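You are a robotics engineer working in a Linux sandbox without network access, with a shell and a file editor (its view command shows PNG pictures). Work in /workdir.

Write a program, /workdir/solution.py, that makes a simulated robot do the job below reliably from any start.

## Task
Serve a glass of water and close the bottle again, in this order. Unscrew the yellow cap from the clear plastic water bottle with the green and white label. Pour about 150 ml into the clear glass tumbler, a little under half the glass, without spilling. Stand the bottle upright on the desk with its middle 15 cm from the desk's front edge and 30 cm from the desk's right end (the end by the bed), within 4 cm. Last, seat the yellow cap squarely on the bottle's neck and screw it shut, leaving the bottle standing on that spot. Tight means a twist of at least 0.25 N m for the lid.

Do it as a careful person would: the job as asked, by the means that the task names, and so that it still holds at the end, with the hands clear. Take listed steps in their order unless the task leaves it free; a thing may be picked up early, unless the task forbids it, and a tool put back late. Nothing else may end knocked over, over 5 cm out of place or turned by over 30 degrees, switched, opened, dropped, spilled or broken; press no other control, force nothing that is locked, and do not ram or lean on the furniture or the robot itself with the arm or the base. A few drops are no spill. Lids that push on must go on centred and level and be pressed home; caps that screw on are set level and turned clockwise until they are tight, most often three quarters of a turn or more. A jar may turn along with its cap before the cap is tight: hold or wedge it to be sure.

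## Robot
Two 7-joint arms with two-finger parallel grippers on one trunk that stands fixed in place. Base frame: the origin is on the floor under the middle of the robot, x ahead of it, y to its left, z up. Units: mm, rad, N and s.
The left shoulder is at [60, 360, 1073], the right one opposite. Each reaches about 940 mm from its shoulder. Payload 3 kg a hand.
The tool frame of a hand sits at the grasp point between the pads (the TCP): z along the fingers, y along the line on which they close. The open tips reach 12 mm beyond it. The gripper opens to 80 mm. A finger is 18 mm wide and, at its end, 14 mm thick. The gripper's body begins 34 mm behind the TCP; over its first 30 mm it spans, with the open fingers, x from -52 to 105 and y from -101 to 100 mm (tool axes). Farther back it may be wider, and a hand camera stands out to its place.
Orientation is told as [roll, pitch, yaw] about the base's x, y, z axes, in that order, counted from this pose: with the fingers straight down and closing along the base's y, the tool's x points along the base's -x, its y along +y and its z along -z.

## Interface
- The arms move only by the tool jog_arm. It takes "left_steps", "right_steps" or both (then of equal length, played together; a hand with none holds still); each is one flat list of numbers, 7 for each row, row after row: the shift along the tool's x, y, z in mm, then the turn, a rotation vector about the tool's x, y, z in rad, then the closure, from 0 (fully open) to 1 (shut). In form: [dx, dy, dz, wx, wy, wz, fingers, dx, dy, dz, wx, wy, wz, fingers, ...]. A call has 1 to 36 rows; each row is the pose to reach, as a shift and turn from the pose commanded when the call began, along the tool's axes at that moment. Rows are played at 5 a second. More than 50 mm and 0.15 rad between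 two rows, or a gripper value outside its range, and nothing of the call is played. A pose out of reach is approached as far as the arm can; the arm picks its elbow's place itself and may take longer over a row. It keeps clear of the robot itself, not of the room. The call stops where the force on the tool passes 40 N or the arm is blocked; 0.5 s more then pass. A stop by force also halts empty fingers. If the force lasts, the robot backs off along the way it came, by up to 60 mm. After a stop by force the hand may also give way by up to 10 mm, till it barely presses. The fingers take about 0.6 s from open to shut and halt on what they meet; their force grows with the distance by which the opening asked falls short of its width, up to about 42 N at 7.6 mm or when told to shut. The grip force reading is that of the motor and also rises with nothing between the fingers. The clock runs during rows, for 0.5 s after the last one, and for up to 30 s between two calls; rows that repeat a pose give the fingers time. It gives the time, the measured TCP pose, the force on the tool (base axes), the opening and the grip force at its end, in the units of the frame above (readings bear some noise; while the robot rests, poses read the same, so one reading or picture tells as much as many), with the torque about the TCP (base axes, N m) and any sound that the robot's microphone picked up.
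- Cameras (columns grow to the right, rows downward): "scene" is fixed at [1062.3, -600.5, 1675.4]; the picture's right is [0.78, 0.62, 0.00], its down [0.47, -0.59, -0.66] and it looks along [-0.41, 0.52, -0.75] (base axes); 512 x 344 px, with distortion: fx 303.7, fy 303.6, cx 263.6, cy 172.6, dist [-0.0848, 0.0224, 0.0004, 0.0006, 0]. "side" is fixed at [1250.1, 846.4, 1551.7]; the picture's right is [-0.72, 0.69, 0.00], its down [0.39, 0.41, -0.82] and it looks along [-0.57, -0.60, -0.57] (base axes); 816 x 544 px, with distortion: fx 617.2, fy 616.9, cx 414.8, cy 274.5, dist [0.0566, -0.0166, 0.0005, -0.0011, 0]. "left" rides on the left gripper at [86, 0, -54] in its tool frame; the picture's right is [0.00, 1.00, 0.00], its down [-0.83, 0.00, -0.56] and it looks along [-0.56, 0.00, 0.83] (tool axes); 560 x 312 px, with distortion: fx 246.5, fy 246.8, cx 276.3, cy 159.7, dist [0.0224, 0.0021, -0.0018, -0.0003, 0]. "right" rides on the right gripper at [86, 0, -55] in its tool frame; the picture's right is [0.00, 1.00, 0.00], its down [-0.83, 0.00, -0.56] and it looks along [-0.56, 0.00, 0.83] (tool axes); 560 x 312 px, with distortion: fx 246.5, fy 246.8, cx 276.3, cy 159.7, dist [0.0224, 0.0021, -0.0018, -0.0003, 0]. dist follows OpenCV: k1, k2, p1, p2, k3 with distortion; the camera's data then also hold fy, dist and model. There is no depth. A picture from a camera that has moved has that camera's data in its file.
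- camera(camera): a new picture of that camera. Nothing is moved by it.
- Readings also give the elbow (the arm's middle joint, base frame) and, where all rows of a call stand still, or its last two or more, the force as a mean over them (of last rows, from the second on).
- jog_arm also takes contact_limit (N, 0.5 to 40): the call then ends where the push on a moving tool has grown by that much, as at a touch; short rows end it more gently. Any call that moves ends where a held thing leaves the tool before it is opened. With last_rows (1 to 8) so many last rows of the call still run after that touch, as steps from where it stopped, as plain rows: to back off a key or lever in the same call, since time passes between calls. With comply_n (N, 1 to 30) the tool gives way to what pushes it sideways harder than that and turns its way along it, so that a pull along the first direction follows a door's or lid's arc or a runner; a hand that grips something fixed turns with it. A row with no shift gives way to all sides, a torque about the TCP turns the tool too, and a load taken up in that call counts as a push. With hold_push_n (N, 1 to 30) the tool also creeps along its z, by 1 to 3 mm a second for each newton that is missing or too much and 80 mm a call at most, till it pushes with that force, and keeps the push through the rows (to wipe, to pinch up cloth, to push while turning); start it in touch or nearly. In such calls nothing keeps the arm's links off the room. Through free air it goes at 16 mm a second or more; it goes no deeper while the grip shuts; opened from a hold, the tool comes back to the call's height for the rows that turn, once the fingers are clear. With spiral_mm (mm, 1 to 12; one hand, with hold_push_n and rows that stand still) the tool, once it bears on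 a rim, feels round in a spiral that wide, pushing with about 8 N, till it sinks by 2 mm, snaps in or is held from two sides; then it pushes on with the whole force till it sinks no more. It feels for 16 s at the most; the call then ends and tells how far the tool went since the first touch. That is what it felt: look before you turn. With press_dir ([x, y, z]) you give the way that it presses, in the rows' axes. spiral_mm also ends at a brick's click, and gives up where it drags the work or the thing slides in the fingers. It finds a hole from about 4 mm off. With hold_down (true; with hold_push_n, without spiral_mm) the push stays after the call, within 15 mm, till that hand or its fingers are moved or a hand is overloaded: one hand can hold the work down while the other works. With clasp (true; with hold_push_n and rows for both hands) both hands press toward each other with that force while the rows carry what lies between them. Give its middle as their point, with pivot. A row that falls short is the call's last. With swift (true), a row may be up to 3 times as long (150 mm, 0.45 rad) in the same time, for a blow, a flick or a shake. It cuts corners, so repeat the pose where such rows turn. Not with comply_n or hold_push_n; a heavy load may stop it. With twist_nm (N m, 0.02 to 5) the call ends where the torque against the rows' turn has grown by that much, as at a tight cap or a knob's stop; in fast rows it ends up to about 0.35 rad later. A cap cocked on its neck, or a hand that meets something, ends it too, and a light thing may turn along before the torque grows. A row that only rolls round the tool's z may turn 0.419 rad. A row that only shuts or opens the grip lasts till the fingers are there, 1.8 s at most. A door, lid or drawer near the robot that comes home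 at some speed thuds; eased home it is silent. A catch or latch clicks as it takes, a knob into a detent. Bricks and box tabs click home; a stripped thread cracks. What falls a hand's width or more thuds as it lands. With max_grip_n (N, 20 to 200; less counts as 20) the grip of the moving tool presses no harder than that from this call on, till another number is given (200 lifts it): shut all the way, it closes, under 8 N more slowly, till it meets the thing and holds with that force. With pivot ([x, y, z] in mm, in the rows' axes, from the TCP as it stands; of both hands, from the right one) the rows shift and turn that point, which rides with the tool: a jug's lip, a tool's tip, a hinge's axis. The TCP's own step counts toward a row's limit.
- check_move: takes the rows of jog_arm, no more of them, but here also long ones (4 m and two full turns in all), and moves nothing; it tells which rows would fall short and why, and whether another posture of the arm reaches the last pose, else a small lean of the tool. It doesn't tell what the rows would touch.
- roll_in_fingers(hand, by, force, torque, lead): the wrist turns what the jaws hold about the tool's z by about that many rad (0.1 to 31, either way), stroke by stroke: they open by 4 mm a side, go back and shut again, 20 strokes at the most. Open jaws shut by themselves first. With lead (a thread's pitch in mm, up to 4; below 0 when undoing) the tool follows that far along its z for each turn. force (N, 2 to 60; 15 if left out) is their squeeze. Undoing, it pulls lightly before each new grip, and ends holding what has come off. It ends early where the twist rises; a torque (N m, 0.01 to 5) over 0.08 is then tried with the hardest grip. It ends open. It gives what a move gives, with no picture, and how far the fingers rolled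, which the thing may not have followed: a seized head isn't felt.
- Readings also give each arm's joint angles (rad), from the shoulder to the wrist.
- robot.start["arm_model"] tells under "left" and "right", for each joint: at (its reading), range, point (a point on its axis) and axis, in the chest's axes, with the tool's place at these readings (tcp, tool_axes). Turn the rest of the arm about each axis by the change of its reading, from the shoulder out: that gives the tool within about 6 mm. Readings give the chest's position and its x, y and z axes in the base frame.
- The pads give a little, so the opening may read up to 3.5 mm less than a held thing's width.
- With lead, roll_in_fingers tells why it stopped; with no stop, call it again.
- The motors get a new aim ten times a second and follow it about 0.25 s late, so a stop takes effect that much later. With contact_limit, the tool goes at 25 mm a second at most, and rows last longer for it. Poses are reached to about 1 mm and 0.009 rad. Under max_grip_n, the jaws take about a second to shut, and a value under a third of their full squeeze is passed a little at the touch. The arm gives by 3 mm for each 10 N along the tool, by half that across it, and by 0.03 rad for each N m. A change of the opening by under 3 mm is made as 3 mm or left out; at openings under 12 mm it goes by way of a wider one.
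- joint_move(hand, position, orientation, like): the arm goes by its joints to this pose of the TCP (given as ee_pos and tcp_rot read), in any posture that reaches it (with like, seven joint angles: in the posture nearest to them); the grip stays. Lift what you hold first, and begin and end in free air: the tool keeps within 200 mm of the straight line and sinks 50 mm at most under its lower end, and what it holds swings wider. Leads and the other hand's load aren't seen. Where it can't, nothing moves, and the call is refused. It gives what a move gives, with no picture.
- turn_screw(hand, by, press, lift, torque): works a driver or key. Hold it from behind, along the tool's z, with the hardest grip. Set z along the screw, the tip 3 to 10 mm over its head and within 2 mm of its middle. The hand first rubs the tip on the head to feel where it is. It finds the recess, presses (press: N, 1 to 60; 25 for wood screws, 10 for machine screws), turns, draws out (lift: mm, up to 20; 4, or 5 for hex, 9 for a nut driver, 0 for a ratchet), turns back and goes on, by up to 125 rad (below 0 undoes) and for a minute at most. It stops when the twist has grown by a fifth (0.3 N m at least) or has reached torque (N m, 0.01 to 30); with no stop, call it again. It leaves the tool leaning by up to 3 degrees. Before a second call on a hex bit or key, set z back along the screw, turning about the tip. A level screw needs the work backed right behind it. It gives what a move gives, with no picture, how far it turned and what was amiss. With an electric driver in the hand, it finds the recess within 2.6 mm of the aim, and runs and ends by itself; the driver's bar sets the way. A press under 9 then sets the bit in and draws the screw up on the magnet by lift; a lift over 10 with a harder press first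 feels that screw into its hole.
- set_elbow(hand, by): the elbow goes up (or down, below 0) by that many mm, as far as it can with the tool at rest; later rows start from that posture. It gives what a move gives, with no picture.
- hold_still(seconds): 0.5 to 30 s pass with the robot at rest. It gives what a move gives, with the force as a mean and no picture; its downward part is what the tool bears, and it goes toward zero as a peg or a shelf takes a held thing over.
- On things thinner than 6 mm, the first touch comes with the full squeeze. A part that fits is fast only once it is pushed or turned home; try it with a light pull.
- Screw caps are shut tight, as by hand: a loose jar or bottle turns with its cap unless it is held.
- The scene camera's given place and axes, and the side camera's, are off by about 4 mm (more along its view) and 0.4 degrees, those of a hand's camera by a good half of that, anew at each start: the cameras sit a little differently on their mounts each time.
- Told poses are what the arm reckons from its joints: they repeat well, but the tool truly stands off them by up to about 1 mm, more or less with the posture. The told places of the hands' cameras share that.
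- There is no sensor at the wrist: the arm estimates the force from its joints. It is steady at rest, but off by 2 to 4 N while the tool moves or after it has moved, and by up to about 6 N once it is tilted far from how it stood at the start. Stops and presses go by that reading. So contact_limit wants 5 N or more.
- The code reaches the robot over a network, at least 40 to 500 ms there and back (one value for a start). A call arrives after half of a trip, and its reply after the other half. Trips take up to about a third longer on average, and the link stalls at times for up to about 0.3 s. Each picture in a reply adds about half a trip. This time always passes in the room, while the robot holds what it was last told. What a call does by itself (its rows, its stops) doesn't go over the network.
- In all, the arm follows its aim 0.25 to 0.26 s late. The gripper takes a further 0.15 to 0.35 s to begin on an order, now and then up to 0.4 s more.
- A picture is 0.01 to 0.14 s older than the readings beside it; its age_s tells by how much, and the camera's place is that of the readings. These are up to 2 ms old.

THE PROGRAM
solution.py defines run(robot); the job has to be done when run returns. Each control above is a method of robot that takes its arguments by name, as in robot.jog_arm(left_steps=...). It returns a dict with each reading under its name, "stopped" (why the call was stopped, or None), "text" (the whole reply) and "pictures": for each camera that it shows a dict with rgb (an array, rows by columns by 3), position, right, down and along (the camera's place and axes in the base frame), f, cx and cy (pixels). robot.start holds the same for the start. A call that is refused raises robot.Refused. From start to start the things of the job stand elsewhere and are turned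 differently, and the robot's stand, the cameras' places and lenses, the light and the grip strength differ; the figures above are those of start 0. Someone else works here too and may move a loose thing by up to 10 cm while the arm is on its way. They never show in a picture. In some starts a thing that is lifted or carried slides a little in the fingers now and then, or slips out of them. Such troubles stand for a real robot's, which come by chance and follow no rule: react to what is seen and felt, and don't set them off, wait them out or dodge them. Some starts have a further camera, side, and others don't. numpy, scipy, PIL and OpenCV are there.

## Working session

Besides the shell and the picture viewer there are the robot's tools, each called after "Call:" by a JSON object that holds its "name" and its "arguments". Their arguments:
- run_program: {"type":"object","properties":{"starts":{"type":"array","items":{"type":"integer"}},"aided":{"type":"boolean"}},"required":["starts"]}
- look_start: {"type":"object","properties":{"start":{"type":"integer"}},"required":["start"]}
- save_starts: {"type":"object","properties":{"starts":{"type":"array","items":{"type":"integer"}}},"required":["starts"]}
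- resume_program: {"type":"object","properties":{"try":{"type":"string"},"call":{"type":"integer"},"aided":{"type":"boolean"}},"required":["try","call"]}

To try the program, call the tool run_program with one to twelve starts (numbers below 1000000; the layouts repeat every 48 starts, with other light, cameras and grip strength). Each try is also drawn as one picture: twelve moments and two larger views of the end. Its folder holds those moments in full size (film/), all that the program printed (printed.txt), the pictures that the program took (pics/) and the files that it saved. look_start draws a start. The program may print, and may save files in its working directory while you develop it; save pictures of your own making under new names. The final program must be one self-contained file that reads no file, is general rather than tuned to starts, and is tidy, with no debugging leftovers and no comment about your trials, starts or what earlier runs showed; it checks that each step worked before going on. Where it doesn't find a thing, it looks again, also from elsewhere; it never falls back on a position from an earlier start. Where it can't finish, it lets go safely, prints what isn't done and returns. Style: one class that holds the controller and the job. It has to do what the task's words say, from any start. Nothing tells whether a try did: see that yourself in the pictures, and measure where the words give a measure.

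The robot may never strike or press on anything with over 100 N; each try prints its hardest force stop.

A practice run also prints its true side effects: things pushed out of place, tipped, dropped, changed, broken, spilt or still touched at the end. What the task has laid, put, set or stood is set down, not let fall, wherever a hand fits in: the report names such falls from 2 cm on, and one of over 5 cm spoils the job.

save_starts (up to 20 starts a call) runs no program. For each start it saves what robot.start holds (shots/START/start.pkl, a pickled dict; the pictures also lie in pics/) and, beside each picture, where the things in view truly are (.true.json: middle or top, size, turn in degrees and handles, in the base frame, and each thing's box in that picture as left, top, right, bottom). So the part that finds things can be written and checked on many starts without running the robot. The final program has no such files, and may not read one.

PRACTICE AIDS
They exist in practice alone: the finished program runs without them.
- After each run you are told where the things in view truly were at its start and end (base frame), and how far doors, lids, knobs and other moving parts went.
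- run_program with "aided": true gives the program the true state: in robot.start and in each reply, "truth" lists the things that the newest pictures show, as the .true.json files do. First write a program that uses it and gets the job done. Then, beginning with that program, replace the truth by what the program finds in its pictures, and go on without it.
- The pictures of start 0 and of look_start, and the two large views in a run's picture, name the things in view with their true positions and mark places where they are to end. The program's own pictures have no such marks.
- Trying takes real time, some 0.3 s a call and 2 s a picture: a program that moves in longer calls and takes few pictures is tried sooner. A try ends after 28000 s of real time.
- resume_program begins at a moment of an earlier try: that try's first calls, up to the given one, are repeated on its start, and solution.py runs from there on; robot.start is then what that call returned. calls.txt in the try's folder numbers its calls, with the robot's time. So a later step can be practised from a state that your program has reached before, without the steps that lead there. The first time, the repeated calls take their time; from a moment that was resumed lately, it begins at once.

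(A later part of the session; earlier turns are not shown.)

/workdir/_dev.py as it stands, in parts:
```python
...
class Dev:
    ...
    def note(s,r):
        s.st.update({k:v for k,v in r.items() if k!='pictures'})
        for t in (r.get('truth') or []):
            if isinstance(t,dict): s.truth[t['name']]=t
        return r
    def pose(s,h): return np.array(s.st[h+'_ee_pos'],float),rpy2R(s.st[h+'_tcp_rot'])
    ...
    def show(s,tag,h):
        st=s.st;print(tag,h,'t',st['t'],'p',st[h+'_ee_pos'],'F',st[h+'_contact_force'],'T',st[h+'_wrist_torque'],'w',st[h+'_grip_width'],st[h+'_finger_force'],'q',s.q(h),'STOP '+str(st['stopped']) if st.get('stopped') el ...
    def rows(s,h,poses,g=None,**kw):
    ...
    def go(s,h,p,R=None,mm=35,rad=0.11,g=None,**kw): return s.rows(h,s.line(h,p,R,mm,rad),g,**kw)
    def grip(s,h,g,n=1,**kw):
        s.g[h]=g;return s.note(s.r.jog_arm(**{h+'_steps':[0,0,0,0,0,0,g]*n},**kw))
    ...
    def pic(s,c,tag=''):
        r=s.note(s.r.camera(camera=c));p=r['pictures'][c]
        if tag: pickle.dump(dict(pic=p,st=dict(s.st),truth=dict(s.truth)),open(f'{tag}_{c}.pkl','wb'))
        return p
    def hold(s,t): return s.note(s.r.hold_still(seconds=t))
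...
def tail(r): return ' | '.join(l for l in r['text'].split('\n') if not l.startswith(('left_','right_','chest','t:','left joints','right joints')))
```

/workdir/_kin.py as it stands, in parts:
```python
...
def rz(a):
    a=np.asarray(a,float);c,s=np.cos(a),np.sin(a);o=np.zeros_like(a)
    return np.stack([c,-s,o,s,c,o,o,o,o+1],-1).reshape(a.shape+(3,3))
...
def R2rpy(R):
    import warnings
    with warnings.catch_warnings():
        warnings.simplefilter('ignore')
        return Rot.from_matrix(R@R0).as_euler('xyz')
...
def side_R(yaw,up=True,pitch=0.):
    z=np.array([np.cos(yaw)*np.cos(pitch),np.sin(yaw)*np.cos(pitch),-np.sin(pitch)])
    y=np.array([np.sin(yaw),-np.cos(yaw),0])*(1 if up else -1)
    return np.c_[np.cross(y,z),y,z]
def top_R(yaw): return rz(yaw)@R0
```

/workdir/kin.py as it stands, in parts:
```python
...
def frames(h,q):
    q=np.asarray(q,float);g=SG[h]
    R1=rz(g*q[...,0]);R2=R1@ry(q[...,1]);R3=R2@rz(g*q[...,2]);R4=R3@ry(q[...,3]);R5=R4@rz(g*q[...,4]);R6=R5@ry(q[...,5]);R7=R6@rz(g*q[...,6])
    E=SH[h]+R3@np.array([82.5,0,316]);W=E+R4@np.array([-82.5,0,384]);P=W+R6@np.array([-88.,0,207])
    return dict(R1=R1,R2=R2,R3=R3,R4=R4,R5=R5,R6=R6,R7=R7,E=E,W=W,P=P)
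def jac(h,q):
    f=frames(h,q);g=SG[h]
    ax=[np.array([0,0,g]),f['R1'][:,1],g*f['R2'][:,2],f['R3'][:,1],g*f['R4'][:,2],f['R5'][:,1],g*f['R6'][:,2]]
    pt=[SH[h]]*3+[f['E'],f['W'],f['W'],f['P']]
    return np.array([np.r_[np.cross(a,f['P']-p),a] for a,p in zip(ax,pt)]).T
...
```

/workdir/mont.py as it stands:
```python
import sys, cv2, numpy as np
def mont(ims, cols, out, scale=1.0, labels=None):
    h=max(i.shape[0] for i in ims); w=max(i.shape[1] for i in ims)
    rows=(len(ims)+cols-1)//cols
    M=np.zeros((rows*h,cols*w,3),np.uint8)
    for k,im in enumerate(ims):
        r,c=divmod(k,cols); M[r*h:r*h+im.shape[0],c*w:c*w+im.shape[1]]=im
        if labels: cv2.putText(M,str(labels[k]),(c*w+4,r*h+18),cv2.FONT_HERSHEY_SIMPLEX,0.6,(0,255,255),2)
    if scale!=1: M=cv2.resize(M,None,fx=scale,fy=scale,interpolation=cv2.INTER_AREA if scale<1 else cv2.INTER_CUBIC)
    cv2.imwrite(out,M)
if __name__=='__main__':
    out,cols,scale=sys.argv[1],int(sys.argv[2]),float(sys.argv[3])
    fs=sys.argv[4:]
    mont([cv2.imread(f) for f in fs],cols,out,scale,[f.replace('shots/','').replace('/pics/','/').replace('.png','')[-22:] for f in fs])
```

```bash
cd /workdir; head -18 runs/006_start5/printed.txt | cut -c1-260; cat > pk.py <<'E'
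import pickle,cv2,numpy as np
from mont import mont
def L(run,n): return pickle.load(open(f'runs/{run}/{n}.pkl','rb'))
def G(run,n): return L(run,n)['pic']['rgb'][...,::-1].copy()
E
python3 - <<'E'
from pk import *
n=['h0_right','i_right','i_left','k_right','m76_right','m80_right','m84_right','m88_right','n_right']
mont([G('006_start5',x) for x in n],3,'view/m1.png',1.0,n)
E
grep -n "" runs/006_start5/calls.txt | sed -n 8,32p | cut -d: -f2 | tr '\n' ';'
```

```text
at left t 10.0 p [684.9, 221.9, 908.7] F [0.8, -3.5, 0.8] T [0.08, -0.1, 0.14] w 80.0 0.1 q [ 0.42  0.64 -0.5   2.11  2.17  1.57 -2.62] 
grip left t 12.3 p [685.1, 222.0, 909.0] F [0.8, -3.7, 1.7] T [-0.04, -0.04, 0.09] w 56.1 17.0 q [ 0.42  0.64 -0.5   2.11  2.17  1.57 -2.62] 
carry left t 16.3 p [659.7, 102.9, 925.7] F [0.5, -3.2, -4.0] T [-0.11, -0.06, 0.17] w 55.7 19.0 q [ 0.58  0.54 -0.39  2.17  2.35  1.39 -2.68] 
down left t 18.4 p [658.1, 101.7, 910.0] F [1.6, -3.6, -3.6] T [-0.06, 0.0, 0.06] w 55.4 18.5 q [ 0.57  0.58 -0.39  2.16  2.35  1.41 -2.69] 
{'name': 'lid', 'centre': [660.0, 98.0, 991.0], 'size': [32.0, 32.0, 13.0], 'yaw': -106.0, 'tilt': 0, 'foot_top_z': [984.0, 997.0]} {'name': 'water bottle', 'centre': [660.0, 98.0, 887.0], 'size': [64.0, 64.0, 213.0], 'yaw': -106.0, 'tilt': 0, 'foot_top_z': [7
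at right t 26.0 p [660.1, 99.9, 993.7] F [0.6, 1.0, -1.9] T [-0.11, -0.07, 0.08] w 52.0 0.1 q [ 0.52  0.77  0.22  1.13 -0.15  1.25 -0.07] 
fingers rolled: -6.632 | strokes: 3 | stopped: it has come off its thread and is still held
roll right t 50.7 p [660.6, 98.7, 1001.9] F [-0.1, 0.0, 0.5] T [0.0, -0.03, -0.01] w 30.6 20.2 q [ 0.24  0.87  0.71  1.1  -0.54  1.34 -3.4 ] STOP it has come off its thread and is still held
roll left t 50.7 p [658.2, 101.7, 910.5] F [1.5, -3.8, -4.0] T [0.01, -0.2, 0.1] w 55.4 18.3 q [ 0.57  0.58 -0.38  2.16  2.35  1.41 -2.69] STOP it has come off its thread and is still held
{'name': 'lid', 'centre': [660.0, 98.0, 999.0], 'size': [32.0, 32.0, 13.0], 'yaw': -89.0, 'tilt': 0, 'foot_top_z': [992.0, 1005.0]} {'name': 'water bottle', 'centre': [660.0, 98.0, 888.0], 'size': [64.0, 64.0, 213.0], 'yaw': -105.0, 'tilt': 0, 'foot_top_z': [7
capup right t 53.3 p [660.5, 98.3, 1042.2] F [-0.1, 0.9, -1.8] T [-0.02, 0.0, 0.07] w 30.6 24.8 q [ 0.26  0.85  0.71  1.02 -0.53  1.43 -3.42] 
unwind right t 59.2 p [660.8, 98.9, 1102.3] F [2.3, -0.3, -0.5] T [0.06, 0.26, 0.11] w 30.6 25.5 q [ 0.48  0.82  0.37  0.8  -0.26  1.57 -1.15] 
watch right t 64.9 p [760.0, -141.4, 890.8] F [1.5, -1.6, 0.2] T [0.03, -0.08, 0.13] w 30.6 24.7 q [-0.22  0.98  0.56  1.25  0.25  1.16 -1.88] 
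{'name': 'lid', 'centre': [759.0, -140.0, 887.0], 'size': [32.0, 32.0, 13.0], 'yaw': 142.0, 'tilt': 40, 'foot_top_z': [868.0, 905.0]}
p0 left t 71.4 p [631.1, -68.6, 924.4] F [0.4, -2.1, -4.2] T [-0.04, -0.05, 0.11] w 55.4 18.3 q [ 0.74  0.6  -0.21  2.01  2.6   1.15 -2.77] 
p60 left t 76.2 p [638.5, -63.4, 914.4] F [0.3, -4.2, -3.0] T [0.06, -0.29, 0.25] w 55.7 18.9 q [ 0.57  0.62 -0.06  1.98  2.55  1.12 -1.78] 
62 62.21 [-2.6, -2.65, -2.63, -2.66, -2.65] 55.7 ['', '', '', '', '']
62 {'centre': [720.0, -20.0, 826.0], 'yaw': -111.0, 'tilt': 0, 'foot_top_z': [780.0, 872.0]}
8 18.4 s jog_arm;9 18.8 s camera;10 22.4 s jog_arm;11 22.7 s camera;12 26.0 s jog_arm;13 50.7 s roll_in_fingers;14 51.0 s camera;15 53.3 s jog_arm;16 53.7 s camera;17 54.2 s camera;18 59.2 s jog_arm;19 59.7 s camera;20 62.4 s jog_arm;21 64.9 s jog_arm;22 65.4 s camera;23 66.9 s jog_arm;24 69.1 s jog_arm;25 71.4 s jog_arm;26 76.2 s jog_arm;27 76.6 s camera;28 78.1 s jog_arm;29 80.0 s hold_still;30 81.9 s hold_still;31 83.8 s hold_still;32 85.7 s hold_still;
```

View /workdir/view/m1.png

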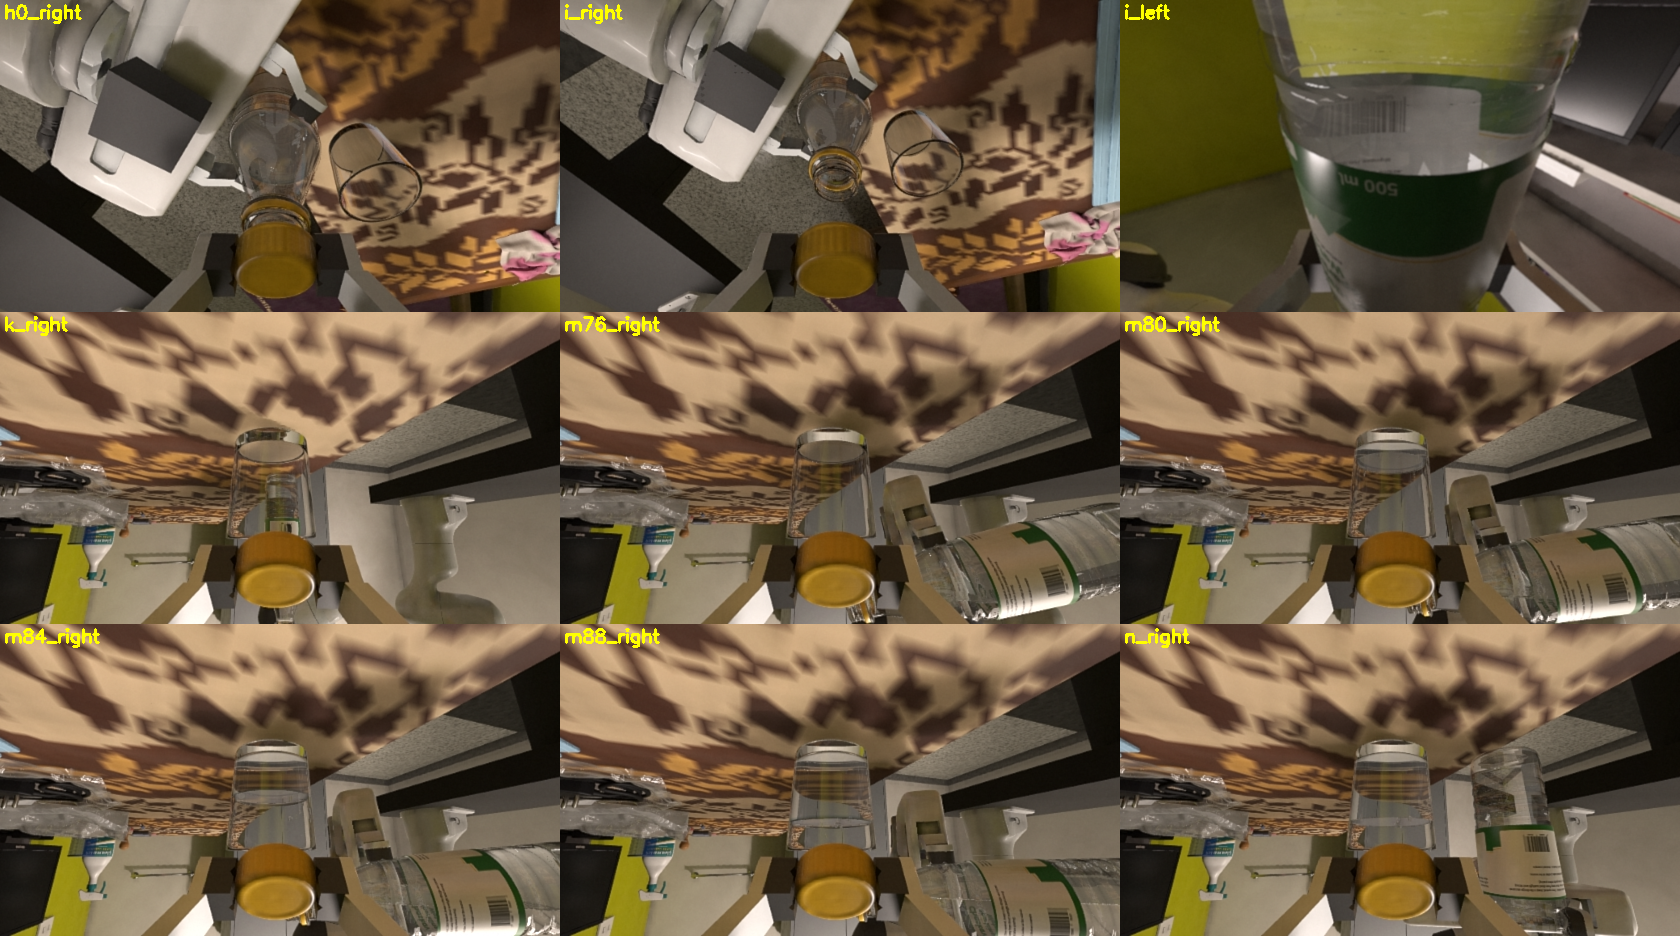

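```bash
cd /workdir; cat > t1.py <<'E'
from kin import *
from pk import *
np.set_printoptions(precision=2,suppress=True,linewidth=160)
def follow(h,q,p,R,n=30,k=0,W=np.ones(7)):
    q=np.array(q,float);f=frames(h,q);p0,Ra=f['P'],f['R7'];w=Rot.from_matrix(R@Ra.T).as_rotvec()
    for i in range(1,n+1):
        pt=p0+(p-p0)*i/n;Rt=Rot.from_rotvec(w*i/n).as_matrix()@Ra
        for it in range(3):
            f=frames(h,q);e=np.r_[(pt-f['P'])/1000,Rot.from_matrix(Rt@f['R7'].T).as_rotvec()];J=jac(h,q);J[:3]/=1000
            q=q+W*(np.linalg.pinv(J*W)@e)
    return q
seqs={'left':[[[0.42,0.64,-0.5,2.11,2.17,1.57,-2.62],[0.58,0.54,-0.39,2.17,2.35,1.39,-2.68],[0.74,0.6,-0.21,2.01,2.6,1.15,-2.77],[0.57,0.62,-0.06,1.98,2.55,1.12,-1.78]],
 [[-2.06,0.68,1.92,2.57,1.77,0.66,0.49],[-1.44,0.82,1.09,2.48,1.74,0.85,0.04],[-1.2,0.93,1.09,2.3,1.91,0.74,-0.05],[-0.98,1.,1.06,2.11,2.02,0.68,-0.09]],
 [[-1.13,1.25,1.27,2.09,1.95,0.42,-0.21],[-0.91,1.22,1.23,2.1,2.36,0.55,-0.55]]],
 'right':[[[0.48,0.82,0.37,0.8,-0.26,1.57,-1.15],[-0.22,0.98,0.56,1.25,0.25,1.16,-1.88]],[pickle.load(open('shots/5/start.pkl','rb'))['right_joint angles'],[0.54,0.77,0.22,0.9,-0.15,1.48,-0.07]]]}
for h,ss in seqs.items():
  for s in ss:
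    for a,b in zip(s,s[1:]):
        f=frames(h,b);print(h,np.array(b),follow(h,a,f['P'],f['R7'])-b)
im=[cv2.resize(G('006_start5',n)[::-1,::-1][70:220,215:355],None,fx=2.8,fy=2.8,interpolation=cv2.INTER_CUBIC) for n in ('m76_right','m78_right','m80_right','m82_right','m84_right','m86_right','m88_right','n_right')]
mont(im,4,'view/m1.png')
E
python3 t1.py
```

```text
left [ 0.58  0.54 -0.39  2.17  2.35  1.39 -2.68] [ 0.  0. -0.  0.  0.  0.  0.]
left [ 0.74  0.6  -0.21  2.01  2.6   1.15 -2.77] [ 0.02  0.   -0.02  0.    0.01  0.01  0.01]
left [ 0.57  0.62 -0.06  1.98  2.55  1.12 -1.78] [-0.01 -0.    0.01 -0.   -0.   -0.   -0.01]
left [-1.44  0.82  1.09  2.48  1.74  0.85  0.04] [-0.01  0.02  0.01 -0.   -0.01 -0.02 -0.  ]
left [-1.2   0.93  1.09  2.3   1.91  0.74 -0.05] [ 0.01 -0.01 -0.01  0.    0.    0.01  0.  ]
left [-0.98  1.    1.06  2.11  2.02  0.68 -0.09] [-0.01  0.01  0.01 -0.   -0.   -0.01 -0.01]
left [-0.91  1.22  1.23  2.1   2.36  0.55 -0.55] [ 0. -0. -0.  0. -0.  0.  0.]
right [-0.22  0.98  0.56  1.25  0.25  1.16 -1.88] [-0.01  0.    0.01  0.   -0.01 -0.    0.  ]
right [ 0.54  0.77  0.22  0.9  -0.15  1.48 -0.07] [ 0.   -0.   -0.01  0.    0.01 -0.   -0.  ]
```

View /workdir/view/m1.png

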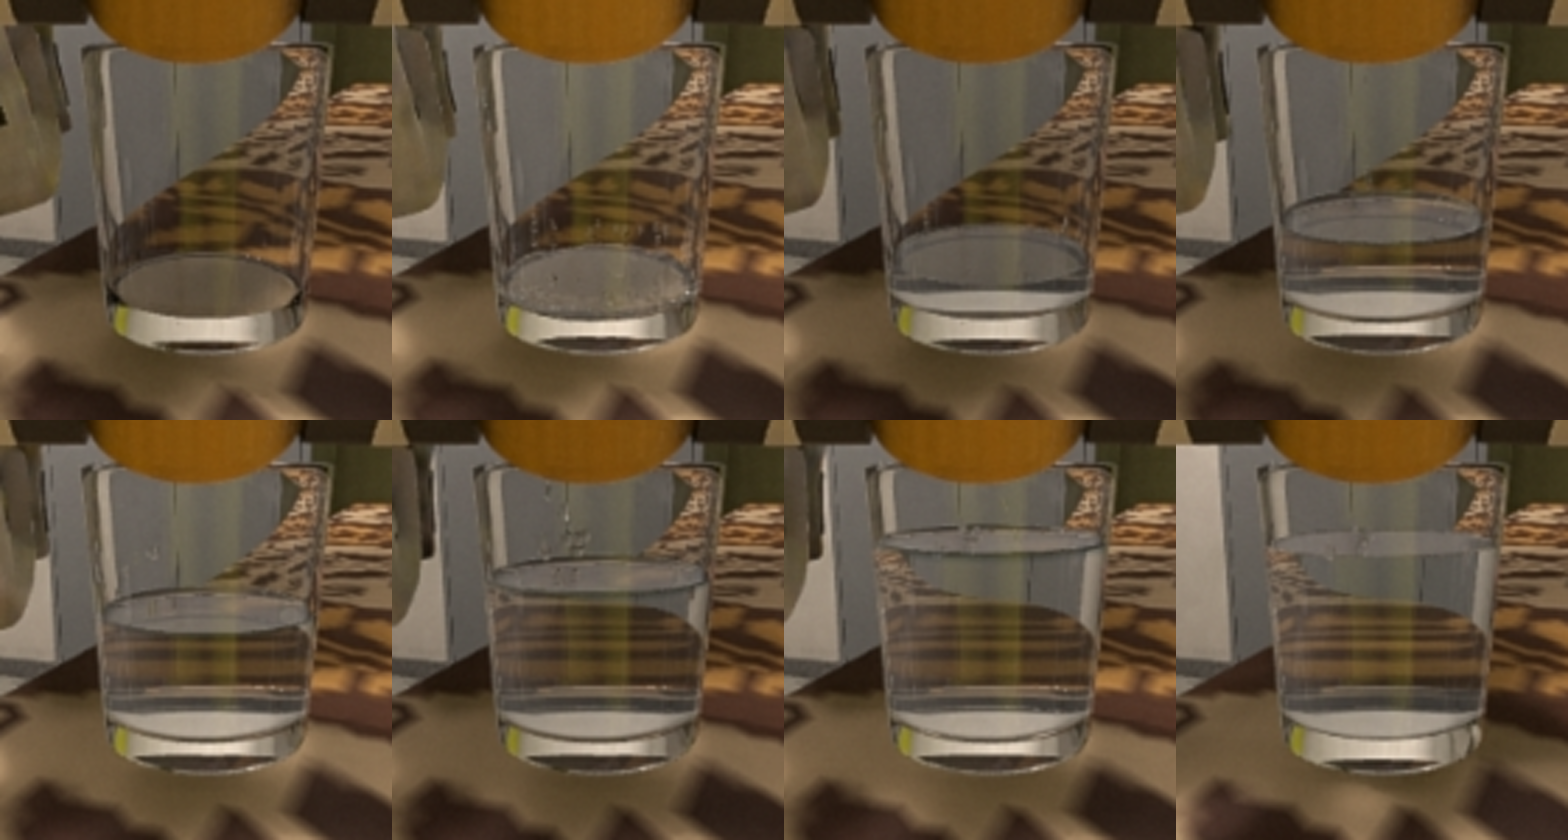

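```bash
cd /workdir; cat > _e5.py <<'E'
def run(robot):
    d=Dev(robot);T=np.array([720.,-20]);Gl=np.array([770.,-180])
    p,_=d.pose('right');d.go('right',p+[0,0,170]);d.go('right',[700,-300,1120],top_R(np.radians(20)))
    R=side_R(np.radians(-25),False,0);z=R[:,2]
    R=side_R(np.radians(-70),False,0);z=R[:,2]
    p,_=d.pose('left');d.go('left',p+[0,0,30],mm=10);d.go('left',[670,-150,955],R,mm=15);d.go('left',np.r_[Gl,955]-3*z,R,mm=15);d.show('G','left')
    d.go('left',np.r_[Gl,905]-3*z,R,mm=3,contact_limit=6);d.show('down','left');d.pic('scene','a');d.pic('side','a');print(d.truth['water bottle'],d.truth['tumbler'])
    if d.pose('left')[0][2]>913:
        d.go('left',np.r_[Gl,935]-3*z,R,mm=10)
        R=side_R(np.radians(-48),False,0);z=R[:,2];d.go('left',np.r_[Gl,935]-3*z,R,rad=0.05)
        d.go('left',np.r_[Gl,905]-3*z,R,mm=3,contact_limit=6);d.show('down','left');d.pic('side','a');print(d.truth['water bottle'],d.truth['tumbler'])
    Rt=top_R(np.radians(-60))
    d.go('right',[*Gl,1045],Rt);d.show('above','right');d.pic('right','b');print(d.truth['water bottle'],d.truth['lid'])
    B=np.array(d.truth['water bottle']['centre']);C=np.array(d.truth['lid']['centre']);p,_=d.pose('right')
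    p[:2]+=(B-C)[:2];p[2]=1012;d.go('right',p,Rt,mm=10);d.pic('right','c');print(d.truth['water bottle'],d.truth['lid'])
    d.go('right',p-[0,0,20],Rt,mm=2,contact_limit=5);d.show('seat','right');d.pic('right','d');print(d.truth['water bottle'],d.truth['lid'])
    for k in range(2):
        r=d.note(robot.roll_in_fingers(hand='right',by=12,force=20,torque=0.45,lead=3));print(tail(r));d.show('roll','right');d.show('roll','left');d.pic('right',f'h{k}')
        print(d.truth['lid'],d.truth['water bottle'])
        if r['stopped']: break
    d.grip('right',1,max_grip_n=200,n=5);d.show('grip','right');d.hold(1);d.show('hold','right')
    p,Rr=d.pose('right')
    for k in range(8):
        r=d.rows('right',[(p,rz(-0.03*(k+1))@Rr)]);d.show(f'tw{k} {R2rpy(d.pose("right")[1])[2]:.3f} '+tail(r),'right')
        if abs(d.st['right_wrist_torque'][2])>0.75: break
    d.pic('right','i');print(d.truth['lid'],d.truth['water bottle']);d.show('l','left')
    d.grip('right',0.3);d.go('right',p+[0,0,80]);d.grip('left',0);p,R=d.pose('left');d.go('left',p-60*R[:,2]+[0,0,30],mm=15);d.pic('right','j')
E
cat _kin.py _dev.py _e5.py > solution.py
```

```text
(no output)
```

Call:
{"name": "resume_program", "arguments": {"try": "006_start5", "call": 113, "aided": true}}

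```text
start 5: the program ran to its end; ended at 301 s after 30 calls; force stops 0; side effects: none; picture: runs/007_start5/film.png
truly, at the start (base frame, mm): water bottle middle [687.0, 218.0, 886.0], turned -106.0 degrees; tumbler middle [720.0, -20.0, 826.0], turned -111.0 degrees; front desk strip top [755.0, 185.0, 780.0], turned -90.0 degrees; lid middle [687.0, 218.0, 990.0], turned -107.0 degrees
truly, at the end (base frame, mm): water bottle middle [770.0, -180.0, 886.0], turned -93.0 degrees; tumbler middle [720.0, -20.0, 826.0], turned -111.0 degrees; front desk strip top [755.0, 185.0, 780.0], turned -90.0 degrees; lid middle [770.0, -180.0, 990.0], turned 25.0 degrees; pink rag middle [969.0, -367.0, 788.0], its own corners [[887.0, -301.0, 781.0], [935.0, -423.0, 781.0], [1046.0, -442.0, 785.0], [1047.0, -290.0, 781.0]], 46% lying open; lower blue folder cover middle [1074.0, -112.0, 796.0], turned to -0.0 degrees (shut 0.0, open 178.0); lower blue folder middle [1073.0, -113.0, 794.0], turned -86.0 degrees; upper blue folder cover middle [1089.0, -105.0, 801.0], turned to -0.0 degrees (shut 0.0, open 178.0); upper blue folder middle [1088.0, -106.0, 799.0], turned -86.0 degrees; video lead middle [1057.0, 4.0, 784.0]; bottom paper sheet middle [1088.0, -37.0, 805.0], its own corners [[976.0, 54.0, 794.0], [989.0, -142.0, 795.0], [1200.0, -128.0, 816.0], [1186.0, 68.0, 815.0]], 100% lying open; top paper sheet middle [1089.0, -35.0, 806.0], its own corners [[974.0, 51.0, 794.0], [994.0, -144.0, 796.0], [1204.0, -122.0, 817.0], [1183.0, 73.0, 815.0]], 100% lying open; middle paper sheet middle [1090.0, -35.0, 806.0], its own corners [[972.0, 48.0, 794.0], [998.0, -146.0, 797.0], [1208.0, -117.0, 817.0], [1181.0, 77.0, 815.0]], 100%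 lying open; yellow folder cover middle [1121.0, -103.0, 807.0], turned to -0.0 degrees (shut 0.0, open 178.0); yellow folder middle [1120.0, -103.0, 805.0], turned -84.0 degrees; keyboard cord middle [1138.0, -230.0, 789.0]
truly, parts that move: lower blue folder cover turns from 0 (shut) to 178 (open) degrees: -0 at the start, -0 to -0 on the way, -0 at the end; upper blue folder cover turns from 0 (shut) to 178 (open) degrees: -0 at the start, -0 to -0 on the way, -0 at the end; yellow folder cover turns from 0 (shut) to 178 (open) degrees: -0 at the start, -0 to -0 on the way, -0 at the end
': 'lid', 'centre': [771.0, -181.0, 1009.0], 'size': [32.0, 32.0, 13.0], 'yaw': -34.0, 'tilt': 0, 'foot_top_z': [1002.0, 1015.0]}
seat right t 249.6 p [770.6, -181.0, 999.2] F [2.2, 0.7, -3.6] T [-0.07, 0.19, 0.1] w 30.6 25.2 q [ 0.19  0.66  0.08  1.29 -0.05  1.19  1.32] STOP stopped in row 9 (right hand): the force on the tool changed by as much as was asked; the commanded pose now lies on the row's line, as far along as the tool got
{'name': 'water bottle', 'centre': [770.0, -181.0, 889.0], 'size': [64.0, 64.0, 213.0], 'yaw': -93.0, 'tilt': 0, 'foot_top_z': [782.0, 995.0]} {'name': 'lid', 'centre': [771.0, -181.0, 995.0], 'size': [32.0, 32.0, 13.0], 'yaw': -34.0, 'tilt': 0, 'foot_top_z': [989.0, 1002.0]}
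fingers rolled: 5.079 | strokes: 4 | stopped: the twist at the wrist rose to the torque asked for
roll right t 285.8 p [770.3, -180.6, 998.7] F [0.7, 0.6, -2.5] T [-0.02, -0.06, 0.07] w 47.8 0.1 q [ 0.04  0.68  0.29  1.29 -0.19  1.21 -0.58] STOP the twist at the wrist rose to the torque asked for
roll left t 285.8 p [768.4, -177.9, 912.5] F [1.0, -4.3, -1.4] T [0.08, -0.11, 0.23] w 55.4 18.1 q [ 0.74  1.09 -0.17  1.1   2.86  0.66 -2.76] STOP the twist at the wrist rose to the torque asked for
{'name': 'lid', 'centre': [771.0, -180.0, 992.0], 'size': [32.0, 32.0, 13.0], 'yaw': 25.0, 'tilt': 0, 'foot_top_z': [986.0, 999.0]} {'name': 'water bottle', 'centre': [770.0, -181.0, 889.0], 'size': [64.0, 64.0, 213.0], 'yaw': -93.0, 'tilt': 0, 'foot_top_z': [782.0, 996.0]}
grip right t 288.8 p [770.4, -180.6, 998.8] F [0.4, 0.6, -2.5] T [-0.02, -0.05, 0.09] w 30.6 41.0 q [ 0.04  0.68  0.29  1.29 -0.19  1.21 -0.58] 
hold right t 290.6 p [770.4, -180.6, 998.8] F [0.4, 0.6, -2.5] T [-0.03, -0.05, 0.08] w 30.6 41.0 q [ 0.04  0.68  0.29  1.29 -0.19  1.21 -0.58] 
tw0 0.903  right t 291.8 p [770.2, -180.7, 998.7] F [-0.2, -0.5, -0.5] T [0.05, -0.14, 0.57] w 30.6 40.9 q [ 0.04  0.68  0.29  1.29 -0.18  1.21 -0.56] 
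tw1 0.871  right t 292.9 p [770.2, -180.7, 998.6] F [-0.8, 0.7, -0.9] T [-0.06, 0.06, 0.87] w 30.6 40.6 q [ 0.04  0.68  0.28  1.29 -0.18  1.21 -0.54] 
{'name': 'lid', 'centre': [770.0, -181.0, 992.0], 'size': [32.0, 32.0, 13.0], 'yaw': 23.0, 'tilt': 1, 'foot_top_z': [986.0, 999.0]} {'name': 'water bottle', 'centre': [770.0, -181.0, 889.0], 'size': [64.0, 64.0, 213.0], 'yaw': -94.0, 'tilt': 1, 'foot_top_z': [782.0, 996.0]}
l left t 292.9 p [768.0, -178.1, 912.4] F [1.3, -2.9, -2.5] T [-0.12, -0.23, -0.71] w 55.4 18.3 q [ 0.73  1.09 -0.17  1.1   2.82  0.67 -2.72]
```

```bash
cd /workdir; head -9 runs/007_start5/printed.txt | cut -c1-330; python3 - <<'E'
from pk import *
n=['a_side','b_right','c_right','d_right','h0_right','j_right']
mont([G('007_start5',x)[100:412,100:660] if 'side' in x else G('007_start5',x) for x in n],3,'view/m1.png',1.0,n)
E
```

```text
G left t 227.9 p [769.1, -177.7, 956.3] F [0.0, -3.9, -2.4] T [-0.1, -0.26, 0.08] w 55.4 18.4 q [ 0.7   1.07 -0.24  1.09  2.32  0.93 -2.31] 
down left t 232.2 p [769.0, -178.1, 915.4] F [0.9, -4.0, -1.6] T [0.04, -0.08, -0.04] w 55.4 18.2 q [ 0.7   1.16 -0.26  1.03  2.36  0.94 -2.33] STOP stopped in row 17 (left hand): the force on the tool changed by as much as was asked; the commanded pose now lies on the row's line, as far along as the tool got
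{'name': 'water bottle', 'centre': [770.0, -181.0, 890.0], 'size': [64.0, 64.0, 213.0], 'yaw': -115.0, 'tilt': 1, 'foot_top_z': [783.0, 997.0]} {'name': 'tumbler', 'centre': [720.0, -20.0, 826.0], 'size': [80.0, 78.0, 92.0], 'yaw': -111.0, 'tilt': 0, 'foot_top_z': [780.0, 872.0]}
down left t 240.0 p [767.9, -178.1, 912.0] F [1.5, -4.2, -0.6] T [0.02, -0.11, 0.29] w 55.4 17.9 q [ 0.74  1.09 -0.17  1.1   2.86  0.66 -2.76] STOP stopped in row 10 (left hand): the force on the tool changed by as much as was asked; the commanded pose now lies on the row's line, as far along as the tool got
{'name': 'water bottle', 'centre': [770.0, -181.0, 887.0], 'size': [64.0, 64.0, 213.0], 'yaw': -93.0, 'tilt': 0, 'foot_top_z': [780.0, 994.0]} {'name': 'tumbler', 'centre': [720.0, -20.0, 826.0], 'size': [80.0, 78.0, 92.0], 'yaw': -111.0, 'tilt': 0, 'foot_top_z': [780.0, 872.0]}
above right t 244.0 p [769.6, -179.3, 1044.4] F [1.4, 0.8, -1.9] T [-0.03, 0.2, 0.13] w 30.6 25.2 q [ 0.19  0.63  0.08  1.23 -0.05  1.29  1.32] 
{'name': 'water bottle', 'centre': [770.0, -181.0, 887.0], 'size': [64.0, 64.0, 213.0], 'yaw': -93.0, 'tilt': 0, 'foot_top_z': [781.0, 994.0]} {'name': 'lid', 'centre': [769.0, -180.0, 1041.0], 'size': [32.0, 32.0, 13.0], 'yaw': -34.0, 'tilt': 0, 'foot_top_z': [1035.0, 1048.0]}
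{'name': 'water bottle', 'centre': [770.0, -181.0, 887.0], 'size': [64.0, 64.0, 213.0], 'yaw': -93.0, 'tilt': 0, 'foot_top_z': [780.0, 994.0]} {'name': 'lid', 'centre': [771.0, -181.0, 1009.0], 'size': [32.0, 32.0, 13.0], 'yaw': -34.0, 'tilt': 0, 'foot_top_z': [1002.0, 1015.0]}
seat right t 249.6 p [770.6, -181.0, 999.2] F [2.2, 0.7, -3.6] T [-0.07, 0.19, 0.1] w 30.6 25.2 q [ 0.19  0.66  0.08  1.29 -0.05  1.19  1.32] STOP stopped in row 9 (right hand): the force on the tool changed by as much as was asked; the commanded pose now lies on the row's line, as far along as the tool got
```

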